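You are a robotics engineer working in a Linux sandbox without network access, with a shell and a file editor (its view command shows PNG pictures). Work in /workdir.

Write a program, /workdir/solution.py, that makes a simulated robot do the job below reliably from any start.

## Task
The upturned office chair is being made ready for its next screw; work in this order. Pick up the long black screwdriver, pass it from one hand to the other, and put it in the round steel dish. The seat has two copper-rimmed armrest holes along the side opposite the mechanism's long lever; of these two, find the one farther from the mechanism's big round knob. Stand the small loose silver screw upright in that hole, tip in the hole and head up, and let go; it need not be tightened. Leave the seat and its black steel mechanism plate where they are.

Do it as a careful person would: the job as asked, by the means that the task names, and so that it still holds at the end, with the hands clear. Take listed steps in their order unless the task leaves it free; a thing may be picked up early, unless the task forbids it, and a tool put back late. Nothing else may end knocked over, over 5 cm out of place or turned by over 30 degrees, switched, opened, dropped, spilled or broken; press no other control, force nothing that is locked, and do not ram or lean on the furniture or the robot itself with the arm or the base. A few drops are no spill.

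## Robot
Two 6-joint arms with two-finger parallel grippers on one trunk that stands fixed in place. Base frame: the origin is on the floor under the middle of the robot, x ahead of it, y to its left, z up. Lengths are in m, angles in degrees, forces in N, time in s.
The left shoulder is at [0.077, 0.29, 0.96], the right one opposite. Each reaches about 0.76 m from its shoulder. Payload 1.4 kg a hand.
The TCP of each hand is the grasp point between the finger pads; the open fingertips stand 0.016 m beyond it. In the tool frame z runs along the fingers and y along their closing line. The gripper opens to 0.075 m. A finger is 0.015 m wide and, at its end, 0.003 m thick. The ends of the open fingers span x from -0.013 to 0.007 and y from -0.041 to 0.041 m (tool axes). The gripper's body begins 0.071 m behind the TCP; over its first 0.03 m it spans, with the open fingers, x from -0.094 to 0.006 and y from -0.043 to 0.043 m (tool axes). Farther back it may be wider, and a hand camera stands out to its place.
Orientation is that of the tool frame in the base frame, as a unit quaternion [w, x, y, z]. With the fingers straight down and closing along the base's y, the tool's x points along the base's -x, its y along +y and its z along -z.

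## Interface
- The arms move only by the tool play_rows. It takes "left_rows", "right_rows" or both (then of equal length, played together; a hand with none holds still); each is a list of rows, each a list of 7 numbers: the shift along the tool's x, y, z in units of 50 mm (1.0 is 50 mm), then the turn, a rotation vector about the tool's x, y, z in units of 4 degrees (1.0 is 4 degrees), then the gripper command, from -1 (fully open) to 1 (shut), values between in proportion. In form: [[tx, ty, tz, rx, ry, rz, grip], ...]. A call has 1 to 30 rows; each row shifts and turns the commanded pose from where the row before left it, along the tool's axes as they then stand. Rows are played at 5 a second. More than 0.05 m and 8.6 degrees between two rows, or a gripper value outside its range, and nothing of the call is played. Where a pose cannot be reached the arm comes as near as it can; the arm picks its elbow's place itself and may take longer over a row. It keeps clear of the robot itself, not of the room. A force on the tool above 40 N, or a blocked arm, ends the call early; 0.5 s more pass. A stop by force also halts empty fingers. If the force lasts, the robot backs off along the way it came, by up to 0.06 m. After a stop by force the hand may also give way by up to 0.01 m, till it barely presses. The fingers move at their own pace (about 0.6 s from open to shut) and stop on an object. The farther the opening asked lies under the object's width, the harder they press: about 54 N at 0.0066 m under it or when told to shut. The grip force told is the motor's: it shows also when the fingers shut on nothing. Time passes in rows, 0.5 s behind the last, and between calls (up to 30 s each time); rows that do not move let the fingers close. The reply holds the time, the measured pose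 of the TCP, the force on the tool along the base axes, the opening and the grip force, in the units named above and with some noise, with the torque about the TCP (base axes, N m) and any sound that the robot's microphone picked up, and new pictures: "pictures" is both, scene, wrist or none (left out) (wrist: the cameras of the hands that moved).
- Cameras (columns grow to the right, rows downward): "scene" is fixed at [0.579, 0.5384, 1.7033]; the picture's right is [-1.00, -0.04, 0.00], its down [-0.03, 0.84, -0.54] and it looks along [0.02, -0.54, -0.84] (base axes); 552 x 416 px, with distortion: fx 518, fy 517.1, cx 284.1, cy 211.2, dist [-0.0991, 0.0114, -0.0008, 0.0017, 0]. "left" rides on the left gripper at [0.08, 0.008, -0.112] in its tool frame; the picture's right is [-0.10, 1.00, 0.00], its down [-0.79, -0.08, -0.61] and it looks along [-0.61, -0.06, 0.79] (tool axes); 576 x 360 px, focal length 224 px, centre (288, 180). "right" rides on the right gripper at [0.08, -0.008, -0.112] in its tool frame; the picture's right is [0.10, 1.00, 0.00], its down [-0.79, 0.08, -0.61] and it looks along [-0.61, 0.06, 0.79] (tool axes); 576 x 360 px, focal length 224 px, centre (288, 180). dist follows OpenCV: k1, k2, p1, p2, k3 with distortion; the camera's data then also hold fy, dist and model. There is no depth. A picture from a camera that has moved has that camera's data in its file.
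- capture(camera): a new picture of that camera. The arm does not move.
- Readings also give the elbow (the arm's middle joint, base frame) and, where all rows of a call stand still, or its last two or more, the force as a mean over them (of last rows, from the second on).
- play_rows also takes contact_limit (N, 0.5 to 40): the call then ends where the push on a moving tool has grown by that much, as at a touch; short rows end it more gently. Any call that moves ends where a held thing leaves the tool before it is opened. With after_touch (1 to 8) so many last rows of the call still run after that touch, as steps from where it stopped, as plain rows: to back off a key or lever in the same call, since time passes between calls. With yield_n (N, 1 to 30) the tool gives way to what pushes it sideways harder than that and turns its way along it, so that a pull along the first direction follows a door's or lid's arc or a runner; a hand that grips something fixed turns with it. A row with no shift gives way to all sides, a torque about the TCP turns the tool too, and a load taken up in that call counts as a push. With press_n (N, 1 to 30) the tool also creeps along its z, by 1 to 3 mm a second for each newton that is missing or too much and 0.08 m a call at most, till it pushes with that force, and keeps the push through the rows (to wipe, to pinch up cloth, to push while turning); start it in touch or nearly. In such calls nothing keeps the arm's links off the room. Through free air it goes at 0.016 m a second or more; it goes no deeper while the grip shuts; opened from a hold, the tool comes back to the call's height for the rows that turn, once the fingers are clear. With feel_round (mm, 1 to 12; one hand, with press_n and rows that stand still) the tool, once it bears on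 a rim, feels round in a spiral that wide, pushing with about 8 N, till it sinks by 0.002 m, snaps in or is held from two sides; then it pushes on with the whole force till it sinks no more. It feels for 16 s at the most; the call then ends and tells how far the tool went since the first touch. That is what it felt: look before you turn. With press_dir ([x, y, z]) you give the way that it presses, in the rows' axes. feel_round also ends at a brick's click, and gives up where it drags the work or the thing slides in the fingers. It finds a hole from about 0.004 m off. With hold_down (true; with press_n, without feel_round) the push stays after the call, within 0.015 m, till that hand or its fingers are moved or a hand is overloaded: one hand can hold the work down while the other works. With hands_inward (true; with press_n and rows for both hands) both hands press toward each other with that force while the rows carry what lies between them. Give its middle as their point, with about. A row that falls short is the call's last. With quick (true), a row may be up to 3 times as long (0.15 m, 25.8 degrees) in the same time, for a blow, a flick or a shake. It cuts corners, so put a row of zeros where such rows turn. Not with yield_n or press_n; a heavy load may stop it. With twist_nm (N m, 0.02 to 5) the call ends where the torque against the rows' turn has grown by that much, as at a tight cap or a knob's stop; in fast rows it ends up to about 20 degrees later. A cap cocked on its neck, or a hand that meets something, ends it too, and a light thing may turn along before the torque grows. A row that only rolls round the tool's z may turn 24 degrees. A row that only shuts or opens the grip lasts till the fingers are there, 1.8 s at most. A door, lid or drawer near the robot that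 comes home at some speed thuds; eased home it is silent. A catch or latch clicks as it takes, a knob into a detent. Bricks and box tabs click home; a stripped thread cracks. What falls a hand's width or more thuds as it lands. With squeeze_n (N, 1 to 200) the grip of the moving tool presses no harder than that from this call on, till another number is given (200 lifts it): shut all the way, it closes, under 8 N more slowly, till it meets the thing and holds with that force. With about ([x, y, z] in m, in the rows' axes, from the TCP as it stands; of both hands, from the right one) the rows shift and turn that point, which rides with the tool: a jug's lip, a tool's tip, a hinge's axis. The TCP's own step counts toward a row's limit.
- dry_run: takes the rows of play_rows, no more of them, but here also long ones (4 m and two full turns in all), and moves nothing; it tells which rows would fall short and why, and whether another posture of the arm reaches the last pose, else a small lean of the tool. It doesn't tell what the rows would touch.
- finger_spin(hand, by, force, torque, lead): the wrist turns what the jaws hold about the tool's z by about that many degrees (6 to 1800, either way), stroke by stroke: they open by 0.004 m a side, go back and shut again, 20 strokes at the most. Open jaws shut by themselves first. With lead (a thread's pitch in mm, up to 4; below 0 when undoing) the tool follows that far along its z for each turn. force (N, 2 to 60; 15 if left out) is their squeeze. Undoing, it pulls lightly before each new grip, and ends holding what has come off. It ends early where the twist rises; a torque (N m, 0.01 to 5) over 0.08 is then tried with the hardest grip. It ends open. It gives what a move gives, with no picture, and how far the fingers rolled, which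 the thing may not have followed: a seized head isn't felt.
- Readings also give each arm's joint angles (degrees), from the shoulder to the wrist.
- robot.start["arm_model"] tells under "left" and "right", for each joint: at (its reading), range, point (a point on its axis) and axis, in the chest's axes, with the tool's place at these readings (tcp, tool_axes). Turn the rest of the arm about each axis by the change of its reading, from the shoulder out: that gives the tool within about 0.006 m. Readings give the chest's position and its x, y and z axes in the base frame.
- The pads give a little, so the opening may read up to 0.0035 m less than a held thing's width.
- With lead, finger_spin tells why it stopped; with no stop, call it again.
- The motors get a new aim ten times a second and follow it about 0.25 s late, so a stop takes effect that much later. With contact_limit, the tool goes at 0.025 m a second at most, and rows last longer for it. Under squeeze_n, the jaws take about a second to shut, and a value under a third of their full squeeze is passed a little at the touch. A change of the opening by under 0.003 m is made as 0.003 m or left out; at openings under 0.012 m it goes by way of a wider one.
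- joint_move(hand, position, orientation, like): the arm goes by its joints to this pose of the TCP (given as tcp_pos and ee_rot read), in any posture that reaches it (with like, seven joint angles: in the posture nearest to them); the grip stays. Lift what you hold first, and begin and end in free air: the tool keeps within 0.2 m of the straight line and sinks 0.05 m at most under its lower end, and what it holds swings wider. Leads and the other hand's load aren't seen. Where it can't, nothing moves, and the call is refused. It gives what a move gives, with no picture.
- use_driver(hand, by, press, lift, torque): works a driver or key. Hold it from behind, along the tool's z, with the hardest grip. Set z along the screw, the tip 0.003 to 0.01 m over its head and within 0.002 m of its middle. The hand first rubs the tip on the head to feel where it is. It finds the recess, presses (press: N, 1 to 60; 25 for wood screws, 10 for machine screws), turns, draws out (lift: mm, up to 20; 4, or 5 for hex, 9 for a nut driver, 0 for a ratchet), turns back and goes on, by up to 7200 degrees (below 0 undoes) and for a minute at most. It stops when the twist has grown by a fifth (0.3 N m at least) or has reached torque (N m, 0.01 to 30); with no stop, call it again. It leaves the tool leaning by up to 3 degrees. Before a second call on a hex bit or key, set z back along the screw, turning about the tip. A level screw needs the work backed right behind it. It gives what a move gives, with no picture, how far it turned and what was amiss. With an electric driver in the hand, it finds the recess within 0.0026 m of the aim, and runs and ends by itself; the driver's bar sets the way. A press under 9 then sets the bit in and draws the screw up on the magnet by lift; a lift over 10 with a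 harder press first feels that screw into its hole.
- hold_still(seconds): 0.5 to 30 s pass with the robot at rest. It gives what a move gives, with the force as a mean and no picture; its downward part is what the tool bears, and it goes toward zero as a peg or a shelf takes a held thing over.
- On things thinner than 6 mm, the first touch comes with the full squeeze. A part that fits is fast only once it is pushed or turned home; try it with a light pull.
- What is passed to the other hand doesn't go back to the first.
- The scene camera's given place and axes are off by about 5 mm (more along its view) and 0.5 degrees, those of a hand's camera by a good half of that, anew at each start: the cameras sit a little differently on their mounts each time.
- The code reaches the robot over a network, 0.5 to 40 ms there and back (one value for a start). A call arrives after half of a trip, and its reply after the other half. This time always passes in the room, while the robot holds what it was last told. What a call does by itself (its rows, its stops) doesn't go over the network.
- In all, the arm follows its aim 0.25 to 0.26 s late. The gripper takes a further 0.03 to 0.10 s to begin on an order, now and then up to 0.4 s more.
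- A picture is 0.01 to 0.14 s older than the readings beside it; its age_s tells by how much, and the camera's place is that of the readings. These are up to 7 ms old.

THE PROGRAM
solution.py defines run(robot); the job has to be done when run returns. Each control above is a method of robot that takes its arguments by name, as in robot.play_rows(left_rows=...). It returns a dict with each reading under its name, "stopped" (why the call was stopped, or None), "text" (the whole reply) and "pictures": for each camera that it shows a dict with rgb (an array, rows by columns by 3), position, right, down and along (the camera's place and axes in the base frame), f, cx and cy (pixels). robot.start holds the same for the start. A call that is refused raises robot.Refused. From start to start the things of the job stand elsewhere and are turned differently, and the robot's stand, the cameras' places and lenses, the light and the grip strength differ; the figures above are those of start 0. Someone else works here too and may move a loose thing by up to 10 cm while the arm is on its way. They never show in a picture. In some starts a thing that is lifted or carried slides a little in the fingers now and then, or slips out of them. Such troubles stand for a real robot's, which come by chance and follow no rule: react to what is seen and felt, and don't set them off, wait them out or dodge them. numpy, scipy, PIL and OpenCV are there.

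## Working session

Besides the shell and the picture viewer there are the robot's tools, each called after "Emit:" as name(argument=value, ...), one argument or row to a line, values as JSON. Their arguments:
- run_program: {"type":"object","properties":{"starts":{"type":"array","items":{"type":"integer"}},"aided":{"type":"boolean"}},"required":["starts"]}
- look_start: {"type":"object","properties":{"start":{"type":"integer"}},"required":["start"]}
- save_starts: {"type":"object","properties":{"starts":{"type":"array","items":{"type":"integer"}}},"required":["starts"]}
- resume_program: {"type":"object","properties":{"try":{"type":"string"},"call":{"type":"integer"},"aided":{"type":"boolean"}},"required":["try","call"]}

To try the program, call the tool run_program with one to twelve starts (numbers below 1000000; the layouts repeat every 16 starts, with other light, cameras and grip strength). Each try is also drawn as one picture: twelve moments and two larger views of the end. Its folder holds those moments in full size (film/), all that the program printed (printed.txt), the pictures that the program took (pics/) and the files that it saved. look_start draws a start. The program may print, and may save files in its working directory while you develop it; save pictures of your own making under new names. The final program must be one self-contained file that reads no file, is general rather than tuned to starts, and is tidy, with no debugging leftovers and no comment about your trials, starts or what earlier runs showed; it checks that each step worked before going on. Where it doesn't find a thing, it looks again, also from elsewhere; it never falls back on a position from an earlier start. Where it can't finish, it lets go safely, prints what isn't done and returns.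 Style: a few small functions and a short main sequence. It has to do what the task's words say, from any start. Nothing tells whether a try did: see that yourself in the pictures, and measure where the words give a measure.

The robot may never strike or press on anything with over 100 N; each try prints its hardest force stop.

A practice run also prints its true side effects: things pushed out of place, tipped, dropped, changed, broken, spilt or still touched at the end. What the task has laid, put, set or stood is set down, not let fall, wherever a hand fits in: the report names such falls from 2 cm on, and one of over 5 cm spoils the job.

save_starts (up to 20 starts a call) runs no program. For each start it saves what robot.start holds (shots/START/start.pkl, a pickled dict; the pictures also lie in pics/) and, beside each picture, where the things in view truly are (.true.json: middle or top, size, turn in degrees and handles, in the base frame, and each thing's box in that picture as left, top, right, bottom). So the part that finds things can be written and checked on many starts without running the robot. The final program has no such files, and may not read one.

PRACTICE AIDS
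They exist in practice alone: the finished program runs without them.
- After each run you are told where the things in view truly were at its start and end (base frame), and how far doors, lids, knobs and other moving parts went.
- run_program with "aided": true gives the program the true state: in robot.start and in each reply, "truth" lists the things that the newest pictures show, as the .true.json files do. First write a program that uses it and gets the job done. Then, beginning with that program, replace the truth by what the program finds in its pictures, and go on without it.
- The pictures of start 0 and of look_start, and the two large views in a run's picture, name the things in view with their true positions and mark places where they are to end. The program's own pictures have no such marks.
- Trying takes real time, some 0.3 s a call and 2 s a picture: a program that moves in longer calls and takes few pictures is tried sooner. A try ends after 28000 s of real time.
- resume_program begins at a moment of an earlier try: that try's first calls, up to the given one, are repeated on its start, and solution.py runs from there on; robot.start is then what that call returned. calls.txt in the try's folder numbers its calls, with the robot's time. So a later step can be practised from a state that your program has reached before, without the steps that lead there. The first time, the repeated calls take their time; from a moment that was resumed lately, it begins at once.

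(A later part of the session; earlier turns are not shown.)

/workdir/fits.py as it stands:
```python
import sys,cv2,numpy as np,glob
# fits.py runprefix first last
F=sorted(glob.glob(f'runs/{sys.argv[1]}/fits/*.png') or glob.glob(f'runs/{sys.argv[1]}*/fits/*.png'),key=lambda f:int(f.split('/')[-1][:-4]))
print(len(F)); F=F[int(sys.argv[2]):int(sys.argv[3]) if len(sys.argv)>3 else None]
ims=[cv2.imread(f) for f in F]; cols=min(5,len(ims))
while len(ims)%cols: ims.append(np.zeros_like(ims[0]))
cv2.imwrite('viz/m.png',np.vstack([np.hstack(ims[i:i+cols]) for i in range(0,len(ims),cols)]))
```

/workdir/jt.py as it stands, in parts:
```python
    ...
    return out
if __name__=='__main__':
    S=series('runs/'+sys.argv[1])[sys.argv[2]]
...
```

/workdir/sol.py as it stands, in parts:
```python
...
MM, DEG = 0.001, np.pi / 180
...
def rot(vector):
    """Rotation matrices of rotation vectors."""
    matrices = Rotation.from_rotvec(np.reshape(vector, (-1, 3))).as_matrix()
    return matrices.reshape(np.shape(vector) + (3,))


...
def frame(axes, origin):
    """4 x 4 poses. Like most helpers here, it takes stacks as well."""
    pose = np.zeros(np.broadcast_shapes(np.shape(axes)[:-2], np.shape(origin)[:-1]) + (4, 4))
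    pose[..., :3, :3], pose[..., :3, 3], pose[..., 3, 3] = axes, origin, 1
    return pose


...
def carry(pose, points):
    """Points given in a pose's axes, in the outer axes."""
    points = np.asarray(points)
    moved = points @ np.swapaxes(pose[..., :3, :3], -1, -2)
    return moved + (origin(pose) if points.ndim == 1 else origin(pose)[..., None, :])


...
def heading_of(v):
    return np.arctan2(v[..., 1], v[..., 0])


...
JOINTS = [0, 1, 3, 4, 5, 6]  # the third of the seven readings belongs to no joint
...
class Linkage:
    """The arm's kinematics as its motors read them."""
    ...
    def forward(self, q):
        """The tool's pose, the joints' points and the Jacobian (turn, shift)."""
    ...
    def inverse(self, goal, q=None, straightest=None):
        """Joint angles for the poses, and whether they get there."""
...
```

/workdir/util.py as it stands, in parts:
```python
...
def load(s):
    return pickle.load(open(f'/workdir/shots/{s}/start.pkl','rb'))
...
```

```bash
cd /workdir && for s in 0 3 4 7 11; do echo "== $s"; cut -c1-420 runs/024_start$s/notes.txt | tail -n +8; done
```

```text
== 0
[17] refit 0.61 err [-0.  -1.1 -0.2] tilt 5
[19] gripped 0.033 [ 49.    3.4 -11.8]
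[20] handover [-0.144, 0.129, 0.06] [118.   0. -50.  -0.] [-0.2]
[23] in giver 0.49 9 err [ 4.7 -7.4 -2.2] tilt 19
[25] for taker 0.59 9 err [ 0.5 -9.5 -4.2] tilt 19
[33] taker width 0.005 [159.    3.6   0.4]
[37] dish 0.81 err [ 1.6 -0.8  0. ] tilt 1
[40] dish 0.75 3 err [ 3.1 -0.9  0. ] tilt 1
[40] held err [ 7.8 -4.2 -7.1] tilt 21
[46] down [-1.1 -0.3 -0.1] err [ 7.4 -5.7 -6.8] tilt 21
[49] laid err [ 7.8 -9.  -0.5] tilt 10
[54] screw 2.61 [1.0, 0.96, 0.66] [10, 8] err [-0.6 -0.9  0.3] tilt 0
[56] left merit -0.15 tilt 56 [-24.5 -35.1]
[56] right merit -0.31 tilt 56 [17.3 22.1]
[58] refit 0.99 6 err [ 0.2 -0.3  0.3] tilt 0
[60] refit 0.77 4 err [ 0.2 -0.2 -0. ] tilt 0
[65] at [16.2 -0.9  0.8] elbow 54
[67] gripped 0.0115 [14.4  0.  19. ]
[70] held 0.67 [12.8  0.3 18.2] [ 0.  -0.4 -2.6]
[72] over 5 err [-0.3 -0.1 -0.4] tilt 2
[74] over 5 err [ 0.3  0.3 -1. ] tilt 3
[79] rim -1.2
[248] missed [ 0.8  1.  -0.9] [-0.8 -0.1 -0.8] [ 2.1  0.2 -1.2] [-1.6  1.2 -1.1] [ 1.1 -0.1 -1.1] [-0.2  1.2 -1.3] [ 2.1  0.6 -1.2] [ 1.8  0.5 -1.6] [-2.1  0.5 -1.2] [ 3.   0.9 -1. ] [-0.  -0.8 -1.4] [ 1.   1.6 -1.5] [-2.2  0.2 -1.2] [-0.5  2.  -1.3] [ 4.1  0.2 -1. ] [-0.9  1.1 -1.4] [-2.8  1.4 -1.1] [ 3.2  2.2 -0.9] [ 2.2 -0.7 -1. ] [-3.8 -0.  -1.3] [-1.6 -1.2 -1. ] [ 3.3  2.1 -1. ] [ 2.6  2.4 -1.2] [ 0.4 -0.3 -1. ]
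[252] held 0.68 [12.7  0.4 17.7] [-0.   1.2 -0.4]
[254] over 5 err [-0.3 -0.6 -1.3] tilt 4
[256] over 6 err [-1.   0.5 -0.8] tilt 4
[263] rim -0.8
[354] in [-1.2  1.6 -0.9] [-0.   0.9 -0.4] [-2.4 -0.6 -0.7] [ 1.8  0.4 -0.7] [ 0.6  0.5 -0.8] [-0.4 -0.1 -1.2] [-2.1  1.2 -1.1] [ 1.9  1.  -0.4] [-0.2  0.4 -1.2] [-5.4  0.5 -0.4] [-3.1  0.4 -0.7] [ 1.2  2.6 -0.5] [ 2.4  0.1 -5.6] [ 0.6  0.4 -5.7]
[356] in err [-0.4 -0.5 -0.7] tilt 12
[359] stands 0.57 [ 1.  -0.1 -4.5] err [-1.4  0.9 -0.2] tilt 24
== 3
[17] refit 0.59 err [ 1.  -2.6 -0.2] tilt 5
[19] gripped 0.0328 [ 50.7   3.9 -12.2]
[20] handover [-0.146, 0.158, 0.06] [126.  -0. -80.   0.] [-0.2]
[22] in giver 0.58 3 err [ 2.9 -1.1 -0.7] tilt 47
[24] for taker 0.59 9 err [ 1.8 -3.   0.2] tilt 47
[29] taker width 0.0048 [158.4   3.6   0. ]
[33] dish 0.91 err [1.  2.6 0. ] tilt 1
[36] dish 0.86 3 err [-0.8  1.5  0. ] tilt 1
[36] held err [ 2.2 -0.2 -0.3] tilt 48
[40] down [0.6 0.4 0.3] err [ 0.9 -1.9 -1.4] tilt 48
[43] laid err [ 1.3 -2.7 -0.5] tilt 46
[48] screw 2.36 [0.95, 0.82, 0.6] [9, 9] err [-1.  -1.   0.3] tilt 0
[50] left merit -2.95 tilt 70 [-24.3 -41.4]
[50] right merit -1.22 tilt 52 [20.  12.9]
[52] refit 0.97 4 err [ 0.1 -1.1  0.3] tilt 0
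[54] refit 0.70 4 err [ 0.2 -1.2  0.2] tilt 0
[60] at [15.6  0.9  0.1] elbow 34
[62] gripped 0.0116 [12.3  0.  19.4]
[65] held 0.62 [12.  -0.4 19.3] [-0.  -0.3  1. ]
[67] over 7 err [-0.2 -0.8 -0.9] tilt 4
[69] over 4 err [-0.3 -0.3 -0.8] tilt 4
[73] rim -0.7
[135] in [-0.8 -0.1 -1.3] [ 1.1  0.7 -1.3] [-0.1  1.2 -1.6] [-1.9  1.2 -1.5] [-2.7  0.9 -1.4] [ 1.4 -0.7 -1.4] [ 2.4  0.6 -1.3] [-1.1 -1.7 -1.4] [-3.1 -0.1 -1.6] [-0.2  0.3 -1.5] [ 0.8  2.  -6.2] [-0.1  1.8 -6.5]
[137] in err [ 0.3  2.1 -1.6] tilt 0
[140] stands 0.85 [ 0.1 -0.4 -4.7] err [ 0.8 -0.4 -0.4] tilt 0
== 4
[17] refit 0.59 err [-0.4 -0.4 -0.2] tilt 5
[19] gripped 0.0332 [ 48.2   2.  -10.1]
[20] handover [-0.143, 0.066, 0.06] [117.   0. -71.   0.] [-0.2]
[23] in giver 0.50 5 err [ 3.9 -5.  -1.6] tilt 45
[25] for taker 0.70 9 err [ 2.2 -4.8 -0.7] tilt 45
[29] taker width 0.005 [156.7   3.7  -0.8]
[33] dish 0.81 err [ 2.9 -3.3  0. ] tilt 1
[36] dish 0.79 3 err [ 2.  -1.3  0. ] tilt 1
[36] held err [ 2.  -0.4 -2.5] tilt 47
[41] down [-1.   1.   0.3] err [ 0.9  0.2 -2.3] tilt 47
[44] laid err [ 3.3 -2.1  0.5] tilt 46
[49] screw 2.35 [0.97, 0.97, 0.41] [14, 11] err [ 0.4 -0.8  0.3] tilt 0
[51] left merit -0.00 tilt 48 [-32.2 -35.2]
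[51] right merit -0.00 tilt 48 [33.2 28.4]
[53] refit 0.98 11 err [-0.  -0.3  0.3] tilt 0
[56] refit 0.88 10 err [0.1 0.  0. ] tilt 0
[58] at [16.2  0.5 -0.3] elbow 96
[60] gripped 0.0115 [13.9  0.  20.3]
[63] held 0.65 [13.6 -1.  20. ] [0.  0.1 2.1]
[65] over 9 err [-1.2 -0.3 -0.7] tilt 2
[67] over 9 err [-0.7 -0.5 -0.4] tilt 2
[73] rim -0.6
[80] in [-0.1  1.1 -5.2] [-0.9 -0.2 -5.4]
[82] in err [-0.4 -0.3 -0.9] tilt 0
[85] stands 0.84 [-0.4 -0.4 -5.4] err [ 0.3 -0.4 -1.1] tilt 0
== 7
[17] refit 0.61 err [-0.8 -1.  -0.2] tilt 5
[19] gripped 0.0329 [49.6  2.2 -6.8]
[20] handover [-0.144, 0.123, 0.06] [117.  -0. -58.  -0.] [-0.2]
[23] in giver 0.52 3 err [ 1.4 -2.4 -1.8] tilt 37
[25] for taker 0.61 10 err [ 0.7 -3.4 -1.5] tilt 37
[29] taker width 0.005 [159.3   1.2  -1.3]
[33] dish 0.87 err [ 7. -1.  0.] tilt 1
[36] dish 0.83 4 err [0.3 2.4 0. ] tilt 1
[36] held err [ 1.3  1.7 -1.2] tilt 38
[41] down [-0.1  0.4  1.5] err [ 0.8  1.6 -1.8] tilt 38
[44] laid err [0.7 2.1 0.5] tilt 46
[49] screw 2.44 [0.97, 0.89, 0.58] [14, 10] err [-1.  -0.4  0.3] tilt 0
[51] left merit -0.41 tilt 62 [-37.4 -44.7]
[51] right merit -0.02 tilt 46 [20.5 13.9]
[53] refit 0.99 5 err [ 0.4 -1.4  0.3] tilt 0
[56] refit 0.95 5 err [ 0.3 -1.2  0.3] tilt 0
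[57] at [17.6  0.5 -0.3] elbow 56
[59] gripped 0.0114 [ 8.   0.  18.4]
[62] held 0.49 [ 8.4 -1.2 18.8] [0.  0.2 3.3]
[64] over 7 err [ 0.2  0.1 -0.8] tilt 3
[66] over 6 err [ 0.7 -1.  -0.2] tilt 3
[71] rim -0.7
[78] in [ 0.2  0.2 -5.8] [-0.1 -0.8 -6. ]
[80] in err [-0.4 -1.  -1. ] tilt 0
[83] stands 0.98 [ 0.1 -0.5 -4.5] err [-0.2 -0.5 -0.2] tilt 0
== 11
[19] refit 0.57 err [-0.3  0.1 -0.2] tilt 5
[21] gripped 0.0325 [47.2  2.8 -8.6]
[22] handover [-0.141, 0.162, 0.06] [119.   0. -71.   0.] [-0.2]
[24] in giver 0.57 3 err [ 0.1  0.7 -0.2] tilt 52
[26] for taker 0.64 14 err [-0.6 -0.3 -0.2] tilt 51
[31] taker width 0.005 [159.    2.2  -0.1]
[35] dish 0.91 err [ 1.1 -3.3  0. ] tilt 1
[38] dish 0.75 4 err [ 2.5 -2.9  0. ] tilt 1
[38] held err [ 1.4 -0.7 -0.2] tilt 54
[43] down [1.3 1.  0.2] err [ 0.1 -1.1 -2. ] tilt 55
[46] laid err [-0.3 -3.7  0.5] tilt 46
[51] screw 2.35 [0.92, 0.77, 0.66] [13, 12] err [-0.5 -0.8  0.3] tilt 0
[53] left merit -0.89 tilt 64 [-30.9 -41.1]
[53] right merit -1.96 tilt 54 [24.7 19.4]
[55] refit 0.92 6 err [ 0.1 -0.1  0.3] tilt 0
[57] refit 0.36 0 err [1.5 2.3 2.9] tilt 0
[62] screw 2.28 [0.9, 0.72, 0.66] [13, 12] err [0.8 0.4 0.3] tilt 0
[64] left merit -0.92 tilt 64 [-30.8 -41.1]
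[64] right merit -2.05 tilt 54 [24.7 19.4]
[66] refit 0.93 6 err [-0.1 -0.4  0.3] tilt 0
[68] refit 0.49 0 err [1.3 1.9 1.5] tilt 0
[72] at [16.3 -0.3 -0.1] elbow 43
[74] gripped 0.0115 [14.4  0.  16.4]
[77] held 0.62 [15.6 -0.2 16.9] [0.  0.1 0.5]
[79] over 5 err [ 0.  -0.3 -0.5] tilt 2
[81] over 6 err [-0.4  0.6 -0.8] tilt 2
[87] rim -0.9
[100] in [-0.5  2.1 -1. ] [-0.8  1.1 -3.5] [-1.2 -0.2 -5.8]
[102] in err [ 0.5  1.5 -0.6] tilt 0
[105] stands 0.55 [ 1.9  1.5 -5.6] err [ 2.6  1.5 -1.3] tilt 0
```

```bash
cd /workdir && cat > taps.py <<'E'
import sys,pickle,glob,numpy as np
np.set_printoptions(precision=1,suppress=True,linewidth=220)
log,_=pickle.load(open(glob.glob(f'runs/{sys.argv[1]}/log.pkl')[0],'rb'))
c=np.array([t for t in log[0][2]['truth'] if t['name']=='chair seat'][0]['centre']); c[2]=.82
hole=c+[-.1933,.098,0]
for i in range(int(sys.argv[2]),int(sys.argv[3])+1):
    n,k,o=log[i]
    h=[s for s in('left','right') if s+'_rows' in k]
    if not h: continue
    h=h[0]; R=np.array(k[h+'_rows'])
    T=[t for t in o['truth'] if t['name']=='loose screw']
    if len(sys.argv)>4 and len(R)<int(sys.argv[4]): continue
    print(i,len(R),'tcp',(np.array(o[h+'_tcp_pos'])-hole)*1000,'q',np.array(o[h+'_joint angles'])[[0,1,3,4,5,6]],'F',np.array(o[h+'_ft_force']),*([(np.array(T[0]['centre'])-hole)*1000,T[0].get('tilt'),T[0].get('foot_top_z')] if T else []))
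E
python3 taps.py 024_start0 74 112; python3 taps.py 024_start0 113 359 5 | awk 'NR%2==1' | cut -c1-150 | tail -22;  python3 taps.py 024_start0 350 359
```

```text
74 1 tcp [-3.6  9.2 30.3] q [33.7 57.9 62.8  5.5 86.1  1.1] F [-3.8  2.2  0.8] [-1.7 -0.  20. ] 3 [0.829, 0.85]
75 2 tcp [-5.1  7.9 30.4] q [33.9 57.8 62.8  5.4 86.2  1.1] F [ 1.2 -0.1  0.2] [-1.7 -0.  20. ] 3 [0.829, 0.85]
76 3 tcp [-0.4  8.7 33.3] q [33.7 57.8 62.8  4.5 86.2  1.1] F [ 0.2 -0.5 -0.2] [ 1.3 -1.  23. ] 3 [0.832, 0.853]
77 3 tcp [ 3.2 13.2 33.3] q [33.1 57.9 62.7  4.5 86.1  1.1] F [-3.9  2.6  0.8] [ 5.3  4.  23. ] 3 [0.833, 0.854]
78 3 tcp [ 3.6 14.  33.9] q [33.1 57.9 62.7  4.5 86.1  1. ] F [-2.7  1.2 -0.2] [ 6.3  5.  23. ] 3 [0.833, 0.854]
79 11 tcp [ 4.1 14.8 20.3] q [33.  59.4 62.4  3.9 86.3  1. ] F [-4.2  2.8  3.3] [ 7.3  6.  11. ] 2 [0.82, 0.841]
80 2 tcp [ 3.6 13.3 21.2] q [33.2 59.3 62.5  3.7 86.3  1.1] F [ 1.3 -1.4  0.5] [ 7.3  6.  11. ] 2 [0.82, 0.841]
81 3 tcp [ 3.8 13.6 21.7] q [33.1 59.3 62.5  3.8 86.3  1. ] F [ 1.9 -0.9 -2.3] [ 7.3  6.  11. ] 2 [0.82, 0.841]
82 3 tcp [ 5.3 13.7 29.5] q [33.1 58.4 62.8  3.5 86.3  1. ] F [ 8.  -4.8 -3.1] [ 8.3  5.  18. ] 2 [0.827, 0.849]
83 3 tcp [ 1.9 11.9 27. ] q [33.3 58.5 62.9  4.  86.3  1.1] F [ 1.8 -0.6 -1.8] [ 6.3  6.  16. ] 2 [0.825, 0.847]
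84 3 tcp [-0.3  9.1 26.8] q [33.6 58.5 62.9  4.  86.3  1.1] F [-0.5 -0.1 -1.1] [ 4.3  3.  16. ] 2 [0.825, 0.847]
85 3 tcp [ 0.1  8.5 27.6] q [33.7 58.5 63.   3.6 86.3  1.2] F [ 4.5 -3.2  0. ] [ 4.3  2.  17. ] 2 [0.826, 0.847]
86 9 tcp [-1.2  8.  20.5] q [33.8 59.1 63.2  3.2 86.4  1.3] F [-3.8  2.9  2.8] [ 3.3  2.  11. ] 3 [0.82, 0.841]
87 2 tcp [-1.1  8.5 21. ] q [33.7 59.  63.1  3.4 86.4  1.3] F [-1.   0.7  1.7] [ 3.3  2.  11. ] 3 [0.82, 0.841]
88 3 tcp [-0.5  7.8 23.7] q [33.7 58.9 63.   3.3 86.4  1.4] F [ 9.3 -6.6 -2.9] [ 3.3  1.  12. ] 3 [0.821, 0.843]
89 3 tcp [ 0.1  7.5 25.8] q [33.8 58.7 63.   3.3 86.4  1.4] F [ 3.9 -1.4 -1.6] [ 4.3  1.  15. ] 3 [0.824, 0.845]
90 3 tcp [-1.1  8.  24.4] q [33.8 58.7 63.   3.6 86.4  1.4] F [ 2.1 -0.6 -0.8] [ 3.3  1.  14. ] 3 [0.823, 0.844]
91 3 tcp [-2.9  8.8 21.6] q [33.8 58.7 63.3  3.9 86.4  1.4] F [-1.4  0.7 -0.3] [ 1.3  3.  11. ] 3 [0.82, 0.841]
92 3 tcp [-2.6  9.1 21.6] q [33.7 58.8 63.3  3.9 86.4  1.4] F [-0.4  1.6 -0.5] [ 1.3  3.  11. ] 3 [0.82, 0.841]
93 8 tcp [-1.8  8.1 20.7] q [33.8 59.1 63.   3.6 86.4  1.4] F [0.3 0.3 2.8] [ 2.3  1.  11. ] 3 [0.82, 0.841]
94 2 tcp [-1.8  7.6 20.9] q [33.8 59.1 63.1  3.4 86.4  1.4] F [-6.   4.1  0.2] [ 3.3  1.  11. ] 3 [0.82, 0.841]
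95 3 tcp [-0.5  8.8 23.2] q [33.6 58.8 63.1  3.6 86.3  1.5] F [10.1 -7.  -3. ] [ 2.3  1.  12. ] 3 [0.821, 0.842]
96 3 tcp [-0.8  8.7 25.2] q [33.7 58.6 63.   3.8 86.4  1.5] F [ 1.7 -1.3 -1.6] [ 2.3  1.  14. ] 3 [0.823, 0.844]
97 3 tcp [-0.4  6.7 26.2] q [33.8 58.7 63.   3.3 86.4  1.5] F [-0.3  0.7 -0.1] [ 4.3 -0.  15. ] 3 [0.825, 0.846]
98 3 tcp [ 0.5  7.3 26.5] q [33.7 58.6 63.1  3.1 86.4  1.5] F [ 3.7 -2.5  0.7] [ 4.3 -0.  16. ] 3 [0.825, 0.847]
99 9 tcp [-0.8  7.5 20.2] q [33.8 59.2 63.2  2.8 86.3  1.5] F [-4.9  3.4  2.5] [ 3.3  1.  11. ] 3 [0.82, 0.841]
100 2 tcp [-1.2  7.1 21. ] q [33.8 59.1 63.2  2.9 86.4  1.5] F [ 1.1 -0.3  0.7] [ 3.3  1.  11. ] 3 [0.82, 0.841]
101 3 tcp [-1.   6.8 21.6] q [33.8 59.  63.3  2.8 86.4  1.5] F [ 1.4 -1.  -1.6] [ 3.3 -0.  11. ] 3 [0.82, 0.841]
102 3 tcp [-0.2  6.9 27.5] q [33.8 58.4 63.7  2.4 86.4  1.6] F [ 8.4 -4.7 -3.9] [ 4.3 -0.  16. ] 3 [0.825, 0.847]
103 3 tcp [-0.9  9.8 24.5] q [33.6 58.4 63.6  3.4 86.3  1.5] F [-2.4  1.1 -1.2] [ 1.3  1.  14. ] 3 [0.823, 0.845]
104 3 tcp [-1.8  9.1 24.3] q [33.7 58.4 63.7  3.3 86.3  1.5] F [ 4.  -2.3 -0.1] [ 1.3  2.  13. ] 3 [0.823, 0.844]
105 3 tcp [-2.2 10.5 23.3] q [33.6 58.4 63.7  3.6 86.2  1.6] F [ 1.6 -1.3 -0.6] [ 0.3  2.  13. ] 3 [0.822, 0.843]
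106 8 tcp [-3.3 10.2 20.4] q [33.6 58.6 63.7  3.7 86.2  1.6] F [-1.2  0.7  3. ] [ 0.3  2.  11. ] 3 [0.82, 0.841]
107 2 tcp [-3.3  9.5 21.3] q [33.7 58.6 63.8  3.6 86.2  1.6] F [ 1.7 -1.6  0.3] [ 0.3  2.  11. ] 3 [0.82, 0.841]
108 3 tcp [-3.3  9.4 22. ] q [33.7 58.5 63.7  3.7 86.3  1.6] F [ 2.1 -0.6 -2.7] [ 0.3  2.  11. ] 3 [0.82, 0.842]
109 3 tcp [-2.   8.9 28.2] q [33.7 57.9 63.8  3.5 86.2  1.6] F [ 2.4 -0.4 -2.1] [ 1.3  1.  17. ] 3 [0.827, 0.848]
110 3 tcp [-1.9  7.9 28.5] q [33.8 58.  63.8  3.3 86.3  1.6] F [ 2.4 -0.5  0.3] [ 2.3  1.  18. ] 3 [0.827, 0.849]
111 3 tcp [-1.1  8.6 28.6] q [33.7 58.  63.7  3.3 86.2  1.6] F [-0.1  0.1  0. ] [ 2.3  1.  18. ] 3 [0.827, 0.849]
112 3 tcp [ 0.1  7.4 30.6] q [33.7 58.  63.7  2.6 86.2  1.6] F [ 0.9 -0.7  0. ] [ 3.3 -0.  20. ] 3 [0.83, 0.851]
113 10 tcp [-0.1  7.2 20.2] q [33.7 59.1 63.7  2.  86.3  1.7] F [-4.   3.1  2.2] [ 3.3 -0.  11. ] 3 [0.82, 0.841]
126 10 tcp [ 1.1  6.7 20.1] q [33.6 59.5 63.   2.2 86.   1.8] F [-4.6  3.5  2.5] [ 4.3 -2.  11. ] 3 [0.82, 0.841]
139 8 tcp [-2.9 10.3 20.4] q [33.6 59.  62.7  4.9 86.1  2. ] F [-5.9  2.2  2.7] [ 0.3  2.  11. ] 4 [0.82, 0.841]
153 7 tcp [-2.4  8.  20.3] q [33.7 59.6 61.4  5.6 86.1  2. ] F [-3.9  2.7  2.8] [ 1.3  1.  10. ] 4 [0.82, 0.841]
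167 7 tcp [-2.8  8.6 20.6] q [33.6 59.9 60.3  7.3 85.7  1.9] F [-4.2  2.8  2. ] [ 0.3  1.  10. ] 5 [0.819, 0.842]
181 10 tcp [ 2.6  6.4 20.7] q [33.4 61.1 58.2  7.6 85.5  2. ] F [-3.8  3.   1.7] [ 5.3 -1.  11. ] 5 [0.819, 0.842]
195 8 tcp [-2.7 11.3 21.2] q [33.4 61.3 55.7 13.  85.5  2. ] F [-2.4  1.   1.5] [-0.7  3.  11. ] 8 [0.819, 0.842]
210 9 tcp [ 1.3  6.5 21.2] q [33.5 62.5 53.9 12.9 85.3  1.6] F [-4.   2.   0.9] [ 4.3 -1.  11. ] 8 [0.819, 0.842]
223 9 tcp [-2.2  8.7 21.6] q [33.5 63.  51.4 16.9 85.3  1.4] F [-3.2  1.7  1.1] [ 0.3  2.  11. ] 10 [0.819, 0.842]
236 8 tcp [ 3.3  7.3 21.4] q [33.4 65.  47.7 18.5 85.4  1.4] F [-3.2  2.   3.3] [ 6.3 -0.  11. ] 10 [0.819, 0.842]
248 9 tcp [ 2.1  6.9 21.5] q [33.3 65.9 45.2 21.2 84.8  1. ] F [-4.8  2.7  1.7] [ 4.3 -1.  11. ] 12 [0.819, 0.843]
253 6 tcp [-3.   9.2 52.7] q [33.7 55.1 64.   5.1 86.   1.4] F [-10.7   7.8   0.2] [ 1.3  3.  44. ] 4 [0.853, 0.874]
270 7 tcp [-2.5  7.4 19.5] q [33.7 58.6 64.9  1.2 85.7  1.2] F [-4.9  4.3  1.9] [ 1.3  1.  10. ] 5 [0.819, 0.842]
284 8 tcp [-4.7  6.  19.9] q [33.8 59.  63.4  3.6 85.2  1.5] F [-1.1  1.4  2.4] [-1.7 -1.  10. ] 6 [0.819, 0.842]
298 7 tcp [-2.4  6.  19.9] q [33.7 59.7 61.6  5.  85.3  1.3] F [-2.2  1.9  3.2] [ 0.3 -1.  10. ] 7 [0.819, 0.842]
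313 8 tcp [-3.3  7.4 19.9] q [33.5 60.1 60.   7.4 85.   1.5] F [-5.3  3.3  2.5] [-0.7 -1.  10. ] 8 [0.819, 0.842]
327 6 tcp [-3.3  6.4 20. ] q [33.6 61.1 57.2 10.4 84.8  1.5] F [-3.4  1.8  2.7] [-0.7 -1.  10. ] 10 [0.819, 0.842]
340 9 tcp [-3.1  7.2 20.7] q [33.4 61.6 55.5 12.3 84.2  1.5] F [-4.   1.7  2.4] [-1.7 -1.  10. ] 11 [0.819, 0.842]
353 7 tcp [-1.4  5.5 15.9] q [33.3 63.4 52.7 14.2 83.7  1.6] F [-2.2  2.2  2.5] [ 1.3 -1.   6. ] 12 [0.814, 0.838]
350 3 tcp [ 0.5  3.9 21.3] q [33.3 62.9 53.2 13.  83.7  1.6] F [-2.8  1.8 -0.9] [ 3.3 -2.  11. ] 11 [0.819, 0.843]
351 3 tcp [ 0.1  4.4 21.6] q [33.3 62.8 53.2 13.4 83.7  1.6] F [ 4.  -2.3  0.7] [ 3.3 -2.  11. ] 11 [0.819, 0.843]
352 3 tcp [ 0.   4.3 21.5] q [33.3 62.8 53.3 13.2 83.7  1.6] F [ 7.9 -4.2  0.3] [ 3.3 -2.  11. ] 11 [0.819, 0.843]
353 7 tcp [-1.4  5.5 15.9] q [33.3 63.4 52.7 14.2 83.7  1.6] F [-2.2  2.2  2.5] [ 1.3 -1.   6. ] 12 [0.814, 0.838]
354 3 tcp [-1.2  5.5 15.8] q [33.3 63.4 52.7 14.1 83.7  1.6] F [-4.6  2.   3.9] [ 1.3 -1.   6. ] 12 [0.814, 0.838]
355 2 tcp [-0.6  6.1 16.2] q [33.2 63.7 51.9 14.8 83.7  1.6] F [-7.3  4.4  1.4] [ 1.3 -1.   6. ] 12 [0.814, 0.838]
356 1 tcp [-0.7  6.  16.3] q [33.2 63.7 51.9 14.8 83.7  1.6] F [-5.9  2.9  1.2] [ 1.3 -1.   6. ] 12 [0.814, 0.838]
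357 4 tcp [-0.6  6.3 16.6] q [33.2 63.6 52.  14.8 83.7  1.6] F [-0.3 -0.8 -0.3] [ 2.3 -1.   6. ] 24 [0.812, 0.839]
358 5 tcp [-0.4  5.  48.8] q [33.2 62.2 47.2 21.1 83.5  1.5] F [ 0.5 -1.2 -2.3] [ 2.3 -1.   6. ] 24 [0.812, 0.839]
359 1 tcp [-0.4  5.  49. ] q [33.2 62.2 47.2 21.1 83.5  1.5] F [ 2.  -0.3 -2.4] [ 2.3 -1.   6. ] 24 [0.812, 0.839]
```

```bash
cd /workdir && cat > bl.py <<'E'
import sys,pickle,glob,numpy as np,sol
from scipy.optimize import least_squares
np.set_printoptions(precision=2,suppress=True,linewidth=220)
for run in sys.argv[1:]:
    log,_=pickle.load(open(f'runs/{run}/log.pkl','rb'))
    D=[]
    for i,(n,k,o) in enumerate(log):
        h=[s for s in('left','right') if s+'_rows' in k]
        if not h: continue
        h=h[0]; T=[t for t in o.get('truth') or [] if t['name']=='loose screw']
        if T and 0.009<o[h+'_grip_width']<0.013: D.append((i,h,o,np.array(T[0]['centre'])))
    if len(D)<15: continue
    D=D[3:]
    h=D[-1][1]; L=sol.Linkage(log[0][2]['arm_model'][h],log[0][2]['chest position'])
    Q=[];P=[];R=[]
    for i,_,o,c in D:
        w,x,y,z=o[h+'_ee_rot']; F=sol.frame(sol.Rotation.from_quat([x,y,z,w]).as_matrix(),o[h+'_tcp_pos'])
        Q.append(L.inverse(F,np.radians(o[h+'_joint angles'])[sol.JOINTS],0.03)[0]); R.append(F); P.append(c)
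    Q=np.array(Q);P=np.array(P)
    def res(b,full=False):
        t=Q[0].copy(); out=[]
        for q in Q:
            t=np.clip(t,q-b,q+b); out.append(t)
        e=(P-sol.carry(L.forward(np.array(out))[0],[0.005,0,0.013]))[2:]*1000
        e=e-e.mean(0); a=sol.heading_of(P[-1]-L.points[0])
        return e@sol.rot(sol.UP*a)
    print(run,h,len(D),'raw',res(np.zeros(6)).std(0))
    for j in range(6):
        bs=np.arange(0,0.5,0.02); r=[(res(np.eye(6)[j]*b*sol.DEG)**2).sum() for b in bs]; b=bs[np.argmin(r)]
        if j==0: b0=b; print('   j0',b,res(np.eye(6)[0]*b*sol.DEG).std(0))
    bs=np.arange(0,0.6,0.04); r=[(res(np.array([b0,0,0,0,b,0])*sol.DEG)**2).sum() for b in bs]; b=bs[np.argmin(r)]
    print('   j4',b,res(np.array([b0,0,0,0,b,0])*sol.DEG).std(0))
E
python3 bl.py 023_start8 024_start0 024_start3 024_start11 024_start4 024_start7 020_start14 021_start14 022_start14
```

```text
023_start8 left 317 raw [0.48 1.18 1.27]
   j0 0.16 [0.47 0.54 1.27]
   j4 0.08 [0.47 0.52 1.27]
024_start0 left 288 raw [0.47 1.06 0.66]
   j0 0.14 [0.47 0.43 0.66]
   j4 0.04 [0.47 0.42 0.66]
024_start3 right 74 raw [0.43 0.97 0.59]
   j0 0.14 [0.43 0.41 0.59]
   j4 0.04 [0.43 0.36 0.59]
024_start11 left 27 raw [0.32 1.32 0.38]
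   j0 0.14 [0.32 0.38 0.38]
   j4 0.04 [0.32 0.36 0.38]
024_start4 left 21 raw [0.26 1.22 0.4 ]
   j0 0.12 [0.26 0.42 0.4 ]
   j4 0.08 [0.25 0.38 0.39]
024_start7 right 20 raw [0.42 1.04 0.58]
   j0 0.14 [0.42 0.32 0.58]
   j4 0.0 [0.42 0.32 0.58]
020_start14 right 458 raw [1.87 1.26 1.07]
   j0 0.16 [1.87 0.61 1.07]
   j4 0.0 [1.87 0.61 1.07]
021_start14 right 375 raw [0.63 0.93 0.5 ]
   j0 0.12 [0.63 0.44 0.5 ]
   j4 0.04 [0.63 0.43 0.5 ]
022_start14 right 566 raw [0.74 0.88 0.88]
   j0 0.12 [0.74 0.41 0.88]
   j4 0.04 [0.74 0.4  0.88]
```

```bash
cd /workdir && python3 - <<'E'
import pickle,numpy as np
np.set_printoptions(precision=1,suppress=True,linewidth=220)
for run,a,b in (('024_start2',20,47),('024_start6',33,40),('023_start5',19,27),('024_start0',19,26)):
    log,_=pickle.load(open(f'runs/{run}/log.pkl','rb')); print(run)
    for i in range(a,b):
        n,k,o=log[i]
        h=[s for s in('left','right') if s+'_rows' in k]
        if not h: continue
        h=h[0]; t=[t for t in o['truth'] if t['name']=='black screwdriver']
        if len(k[h+'_rows'])==1: continue
        print(i,h[0],len(k[h+'_rows']),np.array(o[h+'_tcp_pos'])*1000,'w',o[h+'_grip_width'],'g',o[h+'_grasp_force'],*([t[0]['centre'],t[0]['yaw'],t[0]['tilt'],t[0]['foot_top_z']] if t else []))
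E
```

```text
024_start2
20 r 5 [ 651.  -273.1  895.1] w 0.0328 g 54.2 [0.652, -0.23, 0.876] -83.0 7 [0.851, 0.901]
21 r 13 [ 642.8 -130.7  888.8] w 0.0328 g 53.8 [0.628, -0.089, 0.881] -54.0 40 [0.859, 0.904]
23 l 24 [575.6 -18.5 971.1] w 0.0359 g 0.1 [0.627, -0.089, 0.88] -54.0 40 [0.858, 0.903]
25 l 5 [581.  -27.6 911.9] w 0.0359 g 0.1 [0.627, -0.089, 0.88] -54.0 40 [0.858, 0.902]
26 l 3 [588.7 -39.  895.1] w 0.0359 g 0.1 [0.627, -0.089, 0.88] -54.0 40 [0.858, 0.902]
27 l 3 [589.4 -39.5 901.3] w 0.0359 g 0.0 [0.627, -0.089, 0.88] -54.0 40 [0.858, 0.902]
28 l 3 [591.1 -40.7 901.2] w 0.0359 g 0.0 [0.627, -0.089, 0.88] -54.0 40 [0.858, 0.902]
29 l 3 [589.  -39.3 894.8] w 0.0359 g 0.0 [0.627, -0.089, 0.88] -54.0 40 [0.858, 0.902]
30 l 3 [587.7 -38.9 894.2] w 0.0359 g 0.1 [0.627, -0.089, 0.88] -54.0 40 [0.858, 0.902]
31 l 3 [590.4 -40.  902.1] w 0.0359 g 0.1 [0.627, -0.089, 0.88] -54.0 40 [0.858, 0.902]
32 l 4 [589.8 -40.1 901.5] w 0.0043 g 54.6 [0.628, -0.089, 0.88] -55.0 40 [0.857, 0.902]
33 l 4 [589.8 -40.1 901.5] w 0.0043 g 53.7 [0.627, -0.089, 0.88] -55.0 40 [0.857, 0.902]
34 r 4 [ 642.6 -130.4  889.9] w 0.0601 g 0.4 [0.628, -0.088, 0.874] -54.0 38 [0.845, 0.903]
35 r 5 [ 596.5 -159.4  917.5] w 0.0601 g 0.0 [0.627, -0.088, 0.868] -54.0 37 [0.831, 0.905]
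36 r 19 [ 418.  -436.4  936.9] w 0.0601 g 0.0 [0.627, -0.087, 0.866] -54.0 36 [0.826, 0.905]
38 l 11 [623.8 105.9 859.8] w 0.0043 g 54.3 [0.678, 0.086, 0.819] -19.0 39 [0.769, 0.869]
41 l 5 [638.1 106.5 831.1] w 0.0043 g 54.0 [0.696, 0.088, 0.798] -18.0 35 [0.757, 0.839]
42 l 3 [637.6 106.5 832.9] w 0.0043 g 54.1 [0.695, 0.088, 0.798] -18.0 35 [0.757, 0.84]
43 l 3 [636.2 107.5 829.7] w 0.0043 g 53.9 [0.694, 0.088, 0.797] -18.0 34 [0.757, 0.836]
44 l 3 [636.5 106.9 818.5] w 0.0043 g 54.1 [0.695, 0.088, 0.792] -18.0 27 [0.762, 0.822]
46 l 4 [635.2 106.9 815.1] w 0.0304 g 0.1 [0.697, 0.093, 0.79] -15.0 8 [0.762, 0.819]
024_start6
33 l 4 [552.6 -77.  880.5] w 0.005 g 55.0 [0.58, -0.134, 0.882] -59.0 44 [0.86, 0.904]
34 r 4 [ 599.1 -179.6  886.5] w 0.0595 g 0.1 [0.579, -0.134, 0.881] -60.0 44 [0.86, 0.902]
35 r 5 [ 555.3 -205.2  918.1] w 0.0595 g 0.1 [0.578, -0.134, 0.881] -60.0 44 [0.859, 0.902]
36 r 19 [ 424.5 -451.1  925.8] w 0.0595 g 0.1 [0.578, -0.134, 0.88] -60.0 44 [0.859, 0.902]
38 l 10 [551.3  66.3 835.5] w 0.005 g 55.3 [0.601, 0.036, 0.827] -26.0 45 [0.791, 0.864]
023_start5
20 r 3 [ 700.6 -225.7  875. ] w 0.0319 g 49.6 [0.706, -0.179, 0.831] -84.0 5 [0.808, 0.855]
21 r 4 [ 700.7 -225.7  875.2] w 0.0319 g 49.5 [0.706, -0.179, 0.831] -84.0 5 [0.808, 0.855]
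22 r 5 [ 696.1 -227.5  914.3] w 0.0319 g 50.0 [0.699, -0.182, 0.868] -84.0 6 [0.843, 0.892]
23 r 13 [680.9 -92.7 921.3] w 0.0319 g 50.3 [0.684, -0.045, 0.884] -49.0 33 [0.862, 0.905]
25 l 23 [628.2  15.9 975.2] w 0.0361 g 0.1 [0.684, -0.045, 0.883] -49.0 33 [0.861, 0.904]
024_start0
19 r 4 [ 656.1 -174.4  862. ] w 0.033 g 54.0 [0.654, -0.13, 0.832] -82.0 5 [0.809, 0.855]
20 r 5 [ 654.6 -174.6  905.8] w 0.033 g 54.3 [0.652, -0.131, 0.873] -82.0 6 [0.849, 0.897]
21 r 8 [644.1 -68.5 890.4] w 0.033 g 54.0 [0.635, -0.027, 0.86] -62.0 16 [0.84, 0.88]
22 r 4 [646.6 -63.1 910.1] w 0.033 g 54.3 [0.639, -0.022, 0.879] -61.0 19 [0.86, 0.898]
24 l 21 [606.5  56.8 952.9] w 0.036 g 0.1 [0.639, -0.022, 0.88] -61.0 19 [0.861, 0.899]
```

```bash
cd /workdir && python3 fits.py 024_start0 6 16
```

```text
26
```

View /workdir/viz/m.png

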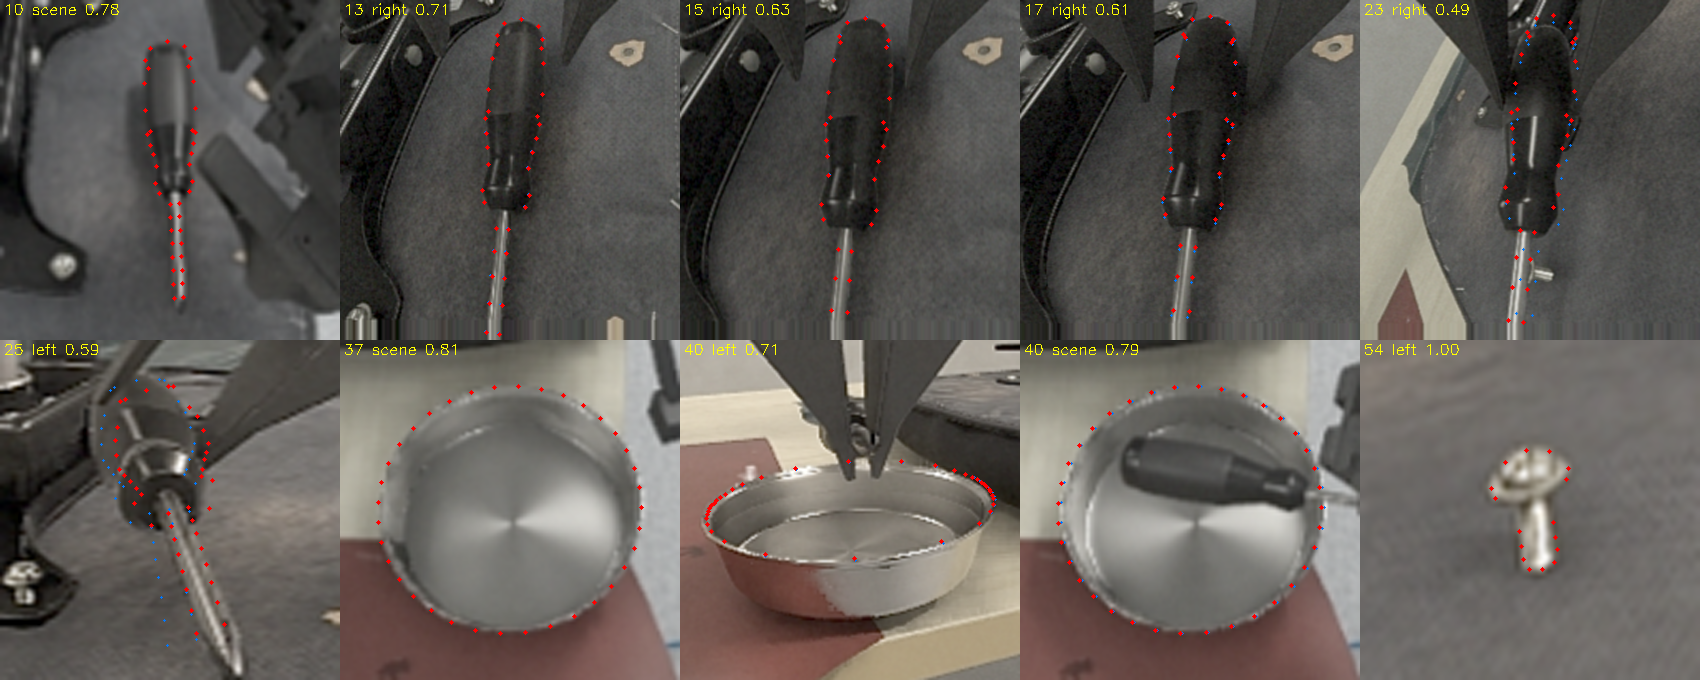

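```bash
cd /workdir && cat stiff.py; python3 lg.py 024_start2 23 32; python3 stiff.py 024_start2 left 23 23 32
```

```text
import sys,pickle,glob,numpy as np
from sol import *
np.set_printoptions(precision=2,suppress=True,linewidth=220)
log,_=pickle.load(open(glob.glob(f'runs/{sys.argv[1]}/log.pkl')[0],'rb')); side=sys.argv[2]
st=log[0][2]; lk=Linkage(st['arm_model'][side],st['chest position'])
def rd(o):
    w,x,y,z=o[side+'_ee_rot']; return frame(Rotation.from_quat([x,y,z,w]).as_matrix(),o[side+'_tcp_pos'])
aim=rd(st); A=[];T=[];I=[];Q=[]
for i,(n,k,o) in enumerate(log[1:],1):
    if side+'_rows' not in k: continue
    for r in k[side+'_rows']:
        aim=aim@frame(rot(np.array(r[3:6])*4*DEG),np.array(r[:3])*0.05)
    if o['stopped']: aim=rd(o)
    m=np.radians(o[side+'_joint angles'])[JOINTS]
    q=lk.inverse(rd(o),m,2*DEG)[0]; qa=lk.inverse(aim,m,2*DEG)[0]
    J=lk.forward(q)[2]; tau=J.T@np.r_[o[side+'_ft_torque'],o[side+'_ft_force']]
    A.append((qa-q)/DEG);T.append(tau);I.append(i);Q.append(q/DEG)
A,T,Q=map(np.array,(A,T,Q)); I=np.array(I); s=I>=int(sys.argv[3])
for j in range(6):
    c=np.polyfit(T[s,j],A[s,j],1); print(j,'deg/Nm %.3f  off %.2f resid %.3f'%(c[0],c[1],np.std(A[s,j]-np.polyval(c,T[s,j]))),'tau range',np.percentile(T[s,j],[2,25,50,75,98]))
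if len(sys.argv)>4:
  for i,a,t,q in zip(I,A,T,Q):
    if int(sys.argv[4])<=i<=int(sys.argv[5]): print(i,'q',q,'lag',a,'tau',t)
23 l 24 d [-164.8 -448.9  244.4] p [575.6 -18.5 971.1] q [ 26.7  43.   61.   25.8  66.9 -17.3] F [-5.3  1.9  0.3] w 35.9 t 56.3 
24 l 1 d [ 0.  0. -0.] p [575.6 -18.5 971. ] q [ 26.7  43.   61.   25.8  66.9 -17.3] F [-5.5  2.3 -0.8] w 35.9 t 57.1 
25 l 5 d [47.2  0.7 46.4] p [581.  -27.6 911.9] q [ 27.2  48.1  64.9  18.   67.  -17.6] F [0.4 0.3 0.8] w 35.9 t 58.7 
26 l 3 d [-0.3  0.9 19. ] p [588.7 -39.  895.1] q [ 27.9  52.5  60.6  18.   67.3 -17.3] F [-7.7  4.4  0.3] w 35.9 t 59.8 
27 l 3 d [-11.2   0.1  -6.6] p [589.4 -39.5 901.3] q [ 27.9  52.5  59.1  19.6  67.3 -17.3] F [-3.9  3.  -1.2] w 35.9 t 61.0 
28 l 3 d [2.4 0.4 1.7] p [591.1 -40.7 901.2] q [ 28.   52.6  59.5  18.4  67.6 -17.1] F [ 3.1 -1.7  1. ] w 35.9 t 62.1 
29 l 3 d [ 4.8 -1.3  0.7] p [589.  -39.3 894.8] q [ 28.   52.6  60.5  18.   67.5 -17.1] F [ 3.4 -1.2  0.8] w 35.9 t 63.2 
30 l 3 d [-3.5 -0.4 -1.2] p [587.7 -38.9 894.2] q [ 28.   52.6  60.5  18.4  67.4 -16.9] F [-2.7  1.6 -0.8] w 35.9 t 64.4 
31 l 3 d [-2.8  1.2 -0.8] p [590.4 -40.  902.1] q [ 27.9  52.6  59.1  19.1  67.5 -16.9] F [-4.2  2.2 -1.1] w 35.9 t 65.5 
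32 l 4 d [0. 0. 0.] p [589.8 -40.1 901.5] q [ 28.1  52.6  59.1  19.3  67.9 -16.6] F [ 2.1 -0.9  0. ] w 4.3 t 67.2 
0 deg/Nm -0.395  off 0.34 resid 0.759 tau range [-0.43 -0.19  0.04  0.25  0.68]
1 deg/Nm -0.432  off 0.44 resid 0.921 tau range [-1.25 -0.27  0.17  0.38  0.92]
2 deg/Nm -0.388  off -0.21 resid 0.808 tau range [-1.18 -0.43  0.18  1.03  1.86]
3 deg/Nm 0.622  off -0.45 resid 1.237 tau range [-0.83 -0.27 -0.01  0.97  1.58]
4 deg/Nm 0.085  off 0.20 resid 0.258 tau range [-0.32 -0.09 -0.03  0.03  0.17]
5 deg/Nm -3.687  off 0.14 resid 0.662 tau range [-0.11 -0.02  0.    0.04  0.14]
23 q [ 26.64  43.04  60.93  25.85  66.87 -17.21] lag [ 0.17  0.89 -0.74  0.64 -0.32 -0.3 ] tau [ 0.65 -0.27  0.86  0.93 -0.3   0.16]
24 q [ 26.64  43.04  60.96  25.83  66.87 -17.21] lag [ 0.17  0.89 -0.76  0.67 -0.32 -0.3 ] tau [ 0.53  0.38  1.38  1.17 -0.22  0.12]
25 q [ 27.23  48.08  64.89  18.03  66.99 -17.64] lag [ 0.13  0.97  0.33 -0.2  -0.07 -0.29] tau [-0.31 -0.38 -0.26 -0.06  0.05  0.04]
26 q [ 27.9   52.57  60.46  18.14  67.29 -17.28] lag [ 0.21  0.96 -0.79  0.65  0.34  0.27] tau [ 0.34  0.33  1.82  1.53 -0.35  0.11]
27 q [ 27.9   52.68  58.76  19.88  67.24 -17.4 ] lag [ 0.19 -0.15  0.49 -0.8   0.16  0.42] tau [-0.22  0.93  1.46  0.99 -0.03 -0.  ]
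28 q [ 27.98  52.46  59.7   18.19  67.57 -17.02] lag [0.17 0.07 0.25 0.08 0.2  0.  ] tau [-0.15 -0.81 -1.17 -0.79  0.07 -0.04]
29 q [ 27.96  52.59  60.52  17.95  67.53 -17.13] lag [ 0.12  0.04 -0.2   0.64 -0.12 -0.02] tau [-0.5  -0.72 -1.12 -0.78  0.18 -0.11]
30 q [ 27.96  52.61  60.39  18.47  67.5  -16.87] lag [ 0.17  0.02 -0.78  0.65 -0.14 -0.02] tau [ 0.04  0.67  1.    0.68 -0.03  0.05]
31 q [ 27.89  52.61  58.97  19.27  67.29 -16.99] lag [ 0.25  0.02  0.17 -0.03  0.39  0.41] tau [ 0.25  0.91  1.44  1.   -0.14  0.09]
32 q [ 28.01  52.52  59.17  19.24  67.75 -16.64] lag [ 0.12  0.11 -0.03  0.   -0.07  0.06] tau [-0.19 -0.07 -0.43 -0.35  0.15 -0.13]
```

```bash
cd /workdir && cat > dz.py <<'E'
import sys,pickle,glob,numpy as np,cv2
from sol import *
def series(run,side):
    log,_=pickle.load(open(f'runs/{run}/log.pkl','rb'))
    st=log[0][2]; lk=Linkage(st['arm_model'][side],st['chest position'])
    def rd(o):
        w,x,y,z=o[side+'_ee_rot']; return frame(Rotation.from_quat([x,y,z,w]).as_matrix(),o[side+'_tcp_pos'])
    aim=rd(st); out=[]
    for i,(n,k,o) in enumerate(log[1:],1):
        if side+'_rows' not in k: continue
        for r in k[side+'_rows']: aim=aim@frame(rot(np.array(r[3:6])*4*DEG),np.array(r[:3])*0.05)
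        if o['stopped']: aim=rd(o)
        m=np.radians(o[side+'_joint angles'])[JOINTS]
        q=lk.inverse(rd(o),m,2*DEG)[0]; qa=lk.inverse(aim,m,2*DEG)[0]
        T=[t for t in o.get('truth') or [] if t['name']=='loose screw']
        free=not(T and 0.009<o[side+'_grip_width']<0.013 and T[0]['foot_top_z'][0]<0.8215)
        out.append((i,len(k[side+'_rows']),free,q/DEG,qa/DEG,m/DEG))
    return out
if __name__=='__main__':
    rows=[]
    for run,side in [a.split(':') for a in sys.argv[1:]]:
        S=series(run,side); ims=[]
        for j in range(4):
            im=np.full((300,400,3),255,np.uint8); P=lambda x,y:(int(200+x*70),int(150-y*50))
            for g in range(-3,4): cv2.line(im,P(g,-3),P(g,3),(220,)*3); cv2.line(im,P(-3,g),P(3,g),(220,)*3)
            for a,b in zip(S,S[1:]):
                if b[1]>5 or not b[2] or not a[2] or b[3][2]<45: continue
                d=b[4][j]-a[3][j]; y=b[3][j]-a[3][j]
                cv2.circle(im,P(d,y),2,(0,0,255) if abs(b[4][1]-a[4][1])>0.5 else (255,0,0),-1)
            cv2.putText(im,f'{run} {side} j{j}',(3,14),0,0.5,(0,0,0)); ims.append(im)
        rows.append(np.hstack(ims))
    cv2.imwrite('viz/m.png',np.vstack(rows))
E
python3 dz.py 024_start0:left 023_start8:left 024_start2:right 024_start6:right
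```

```text
(no output)
```

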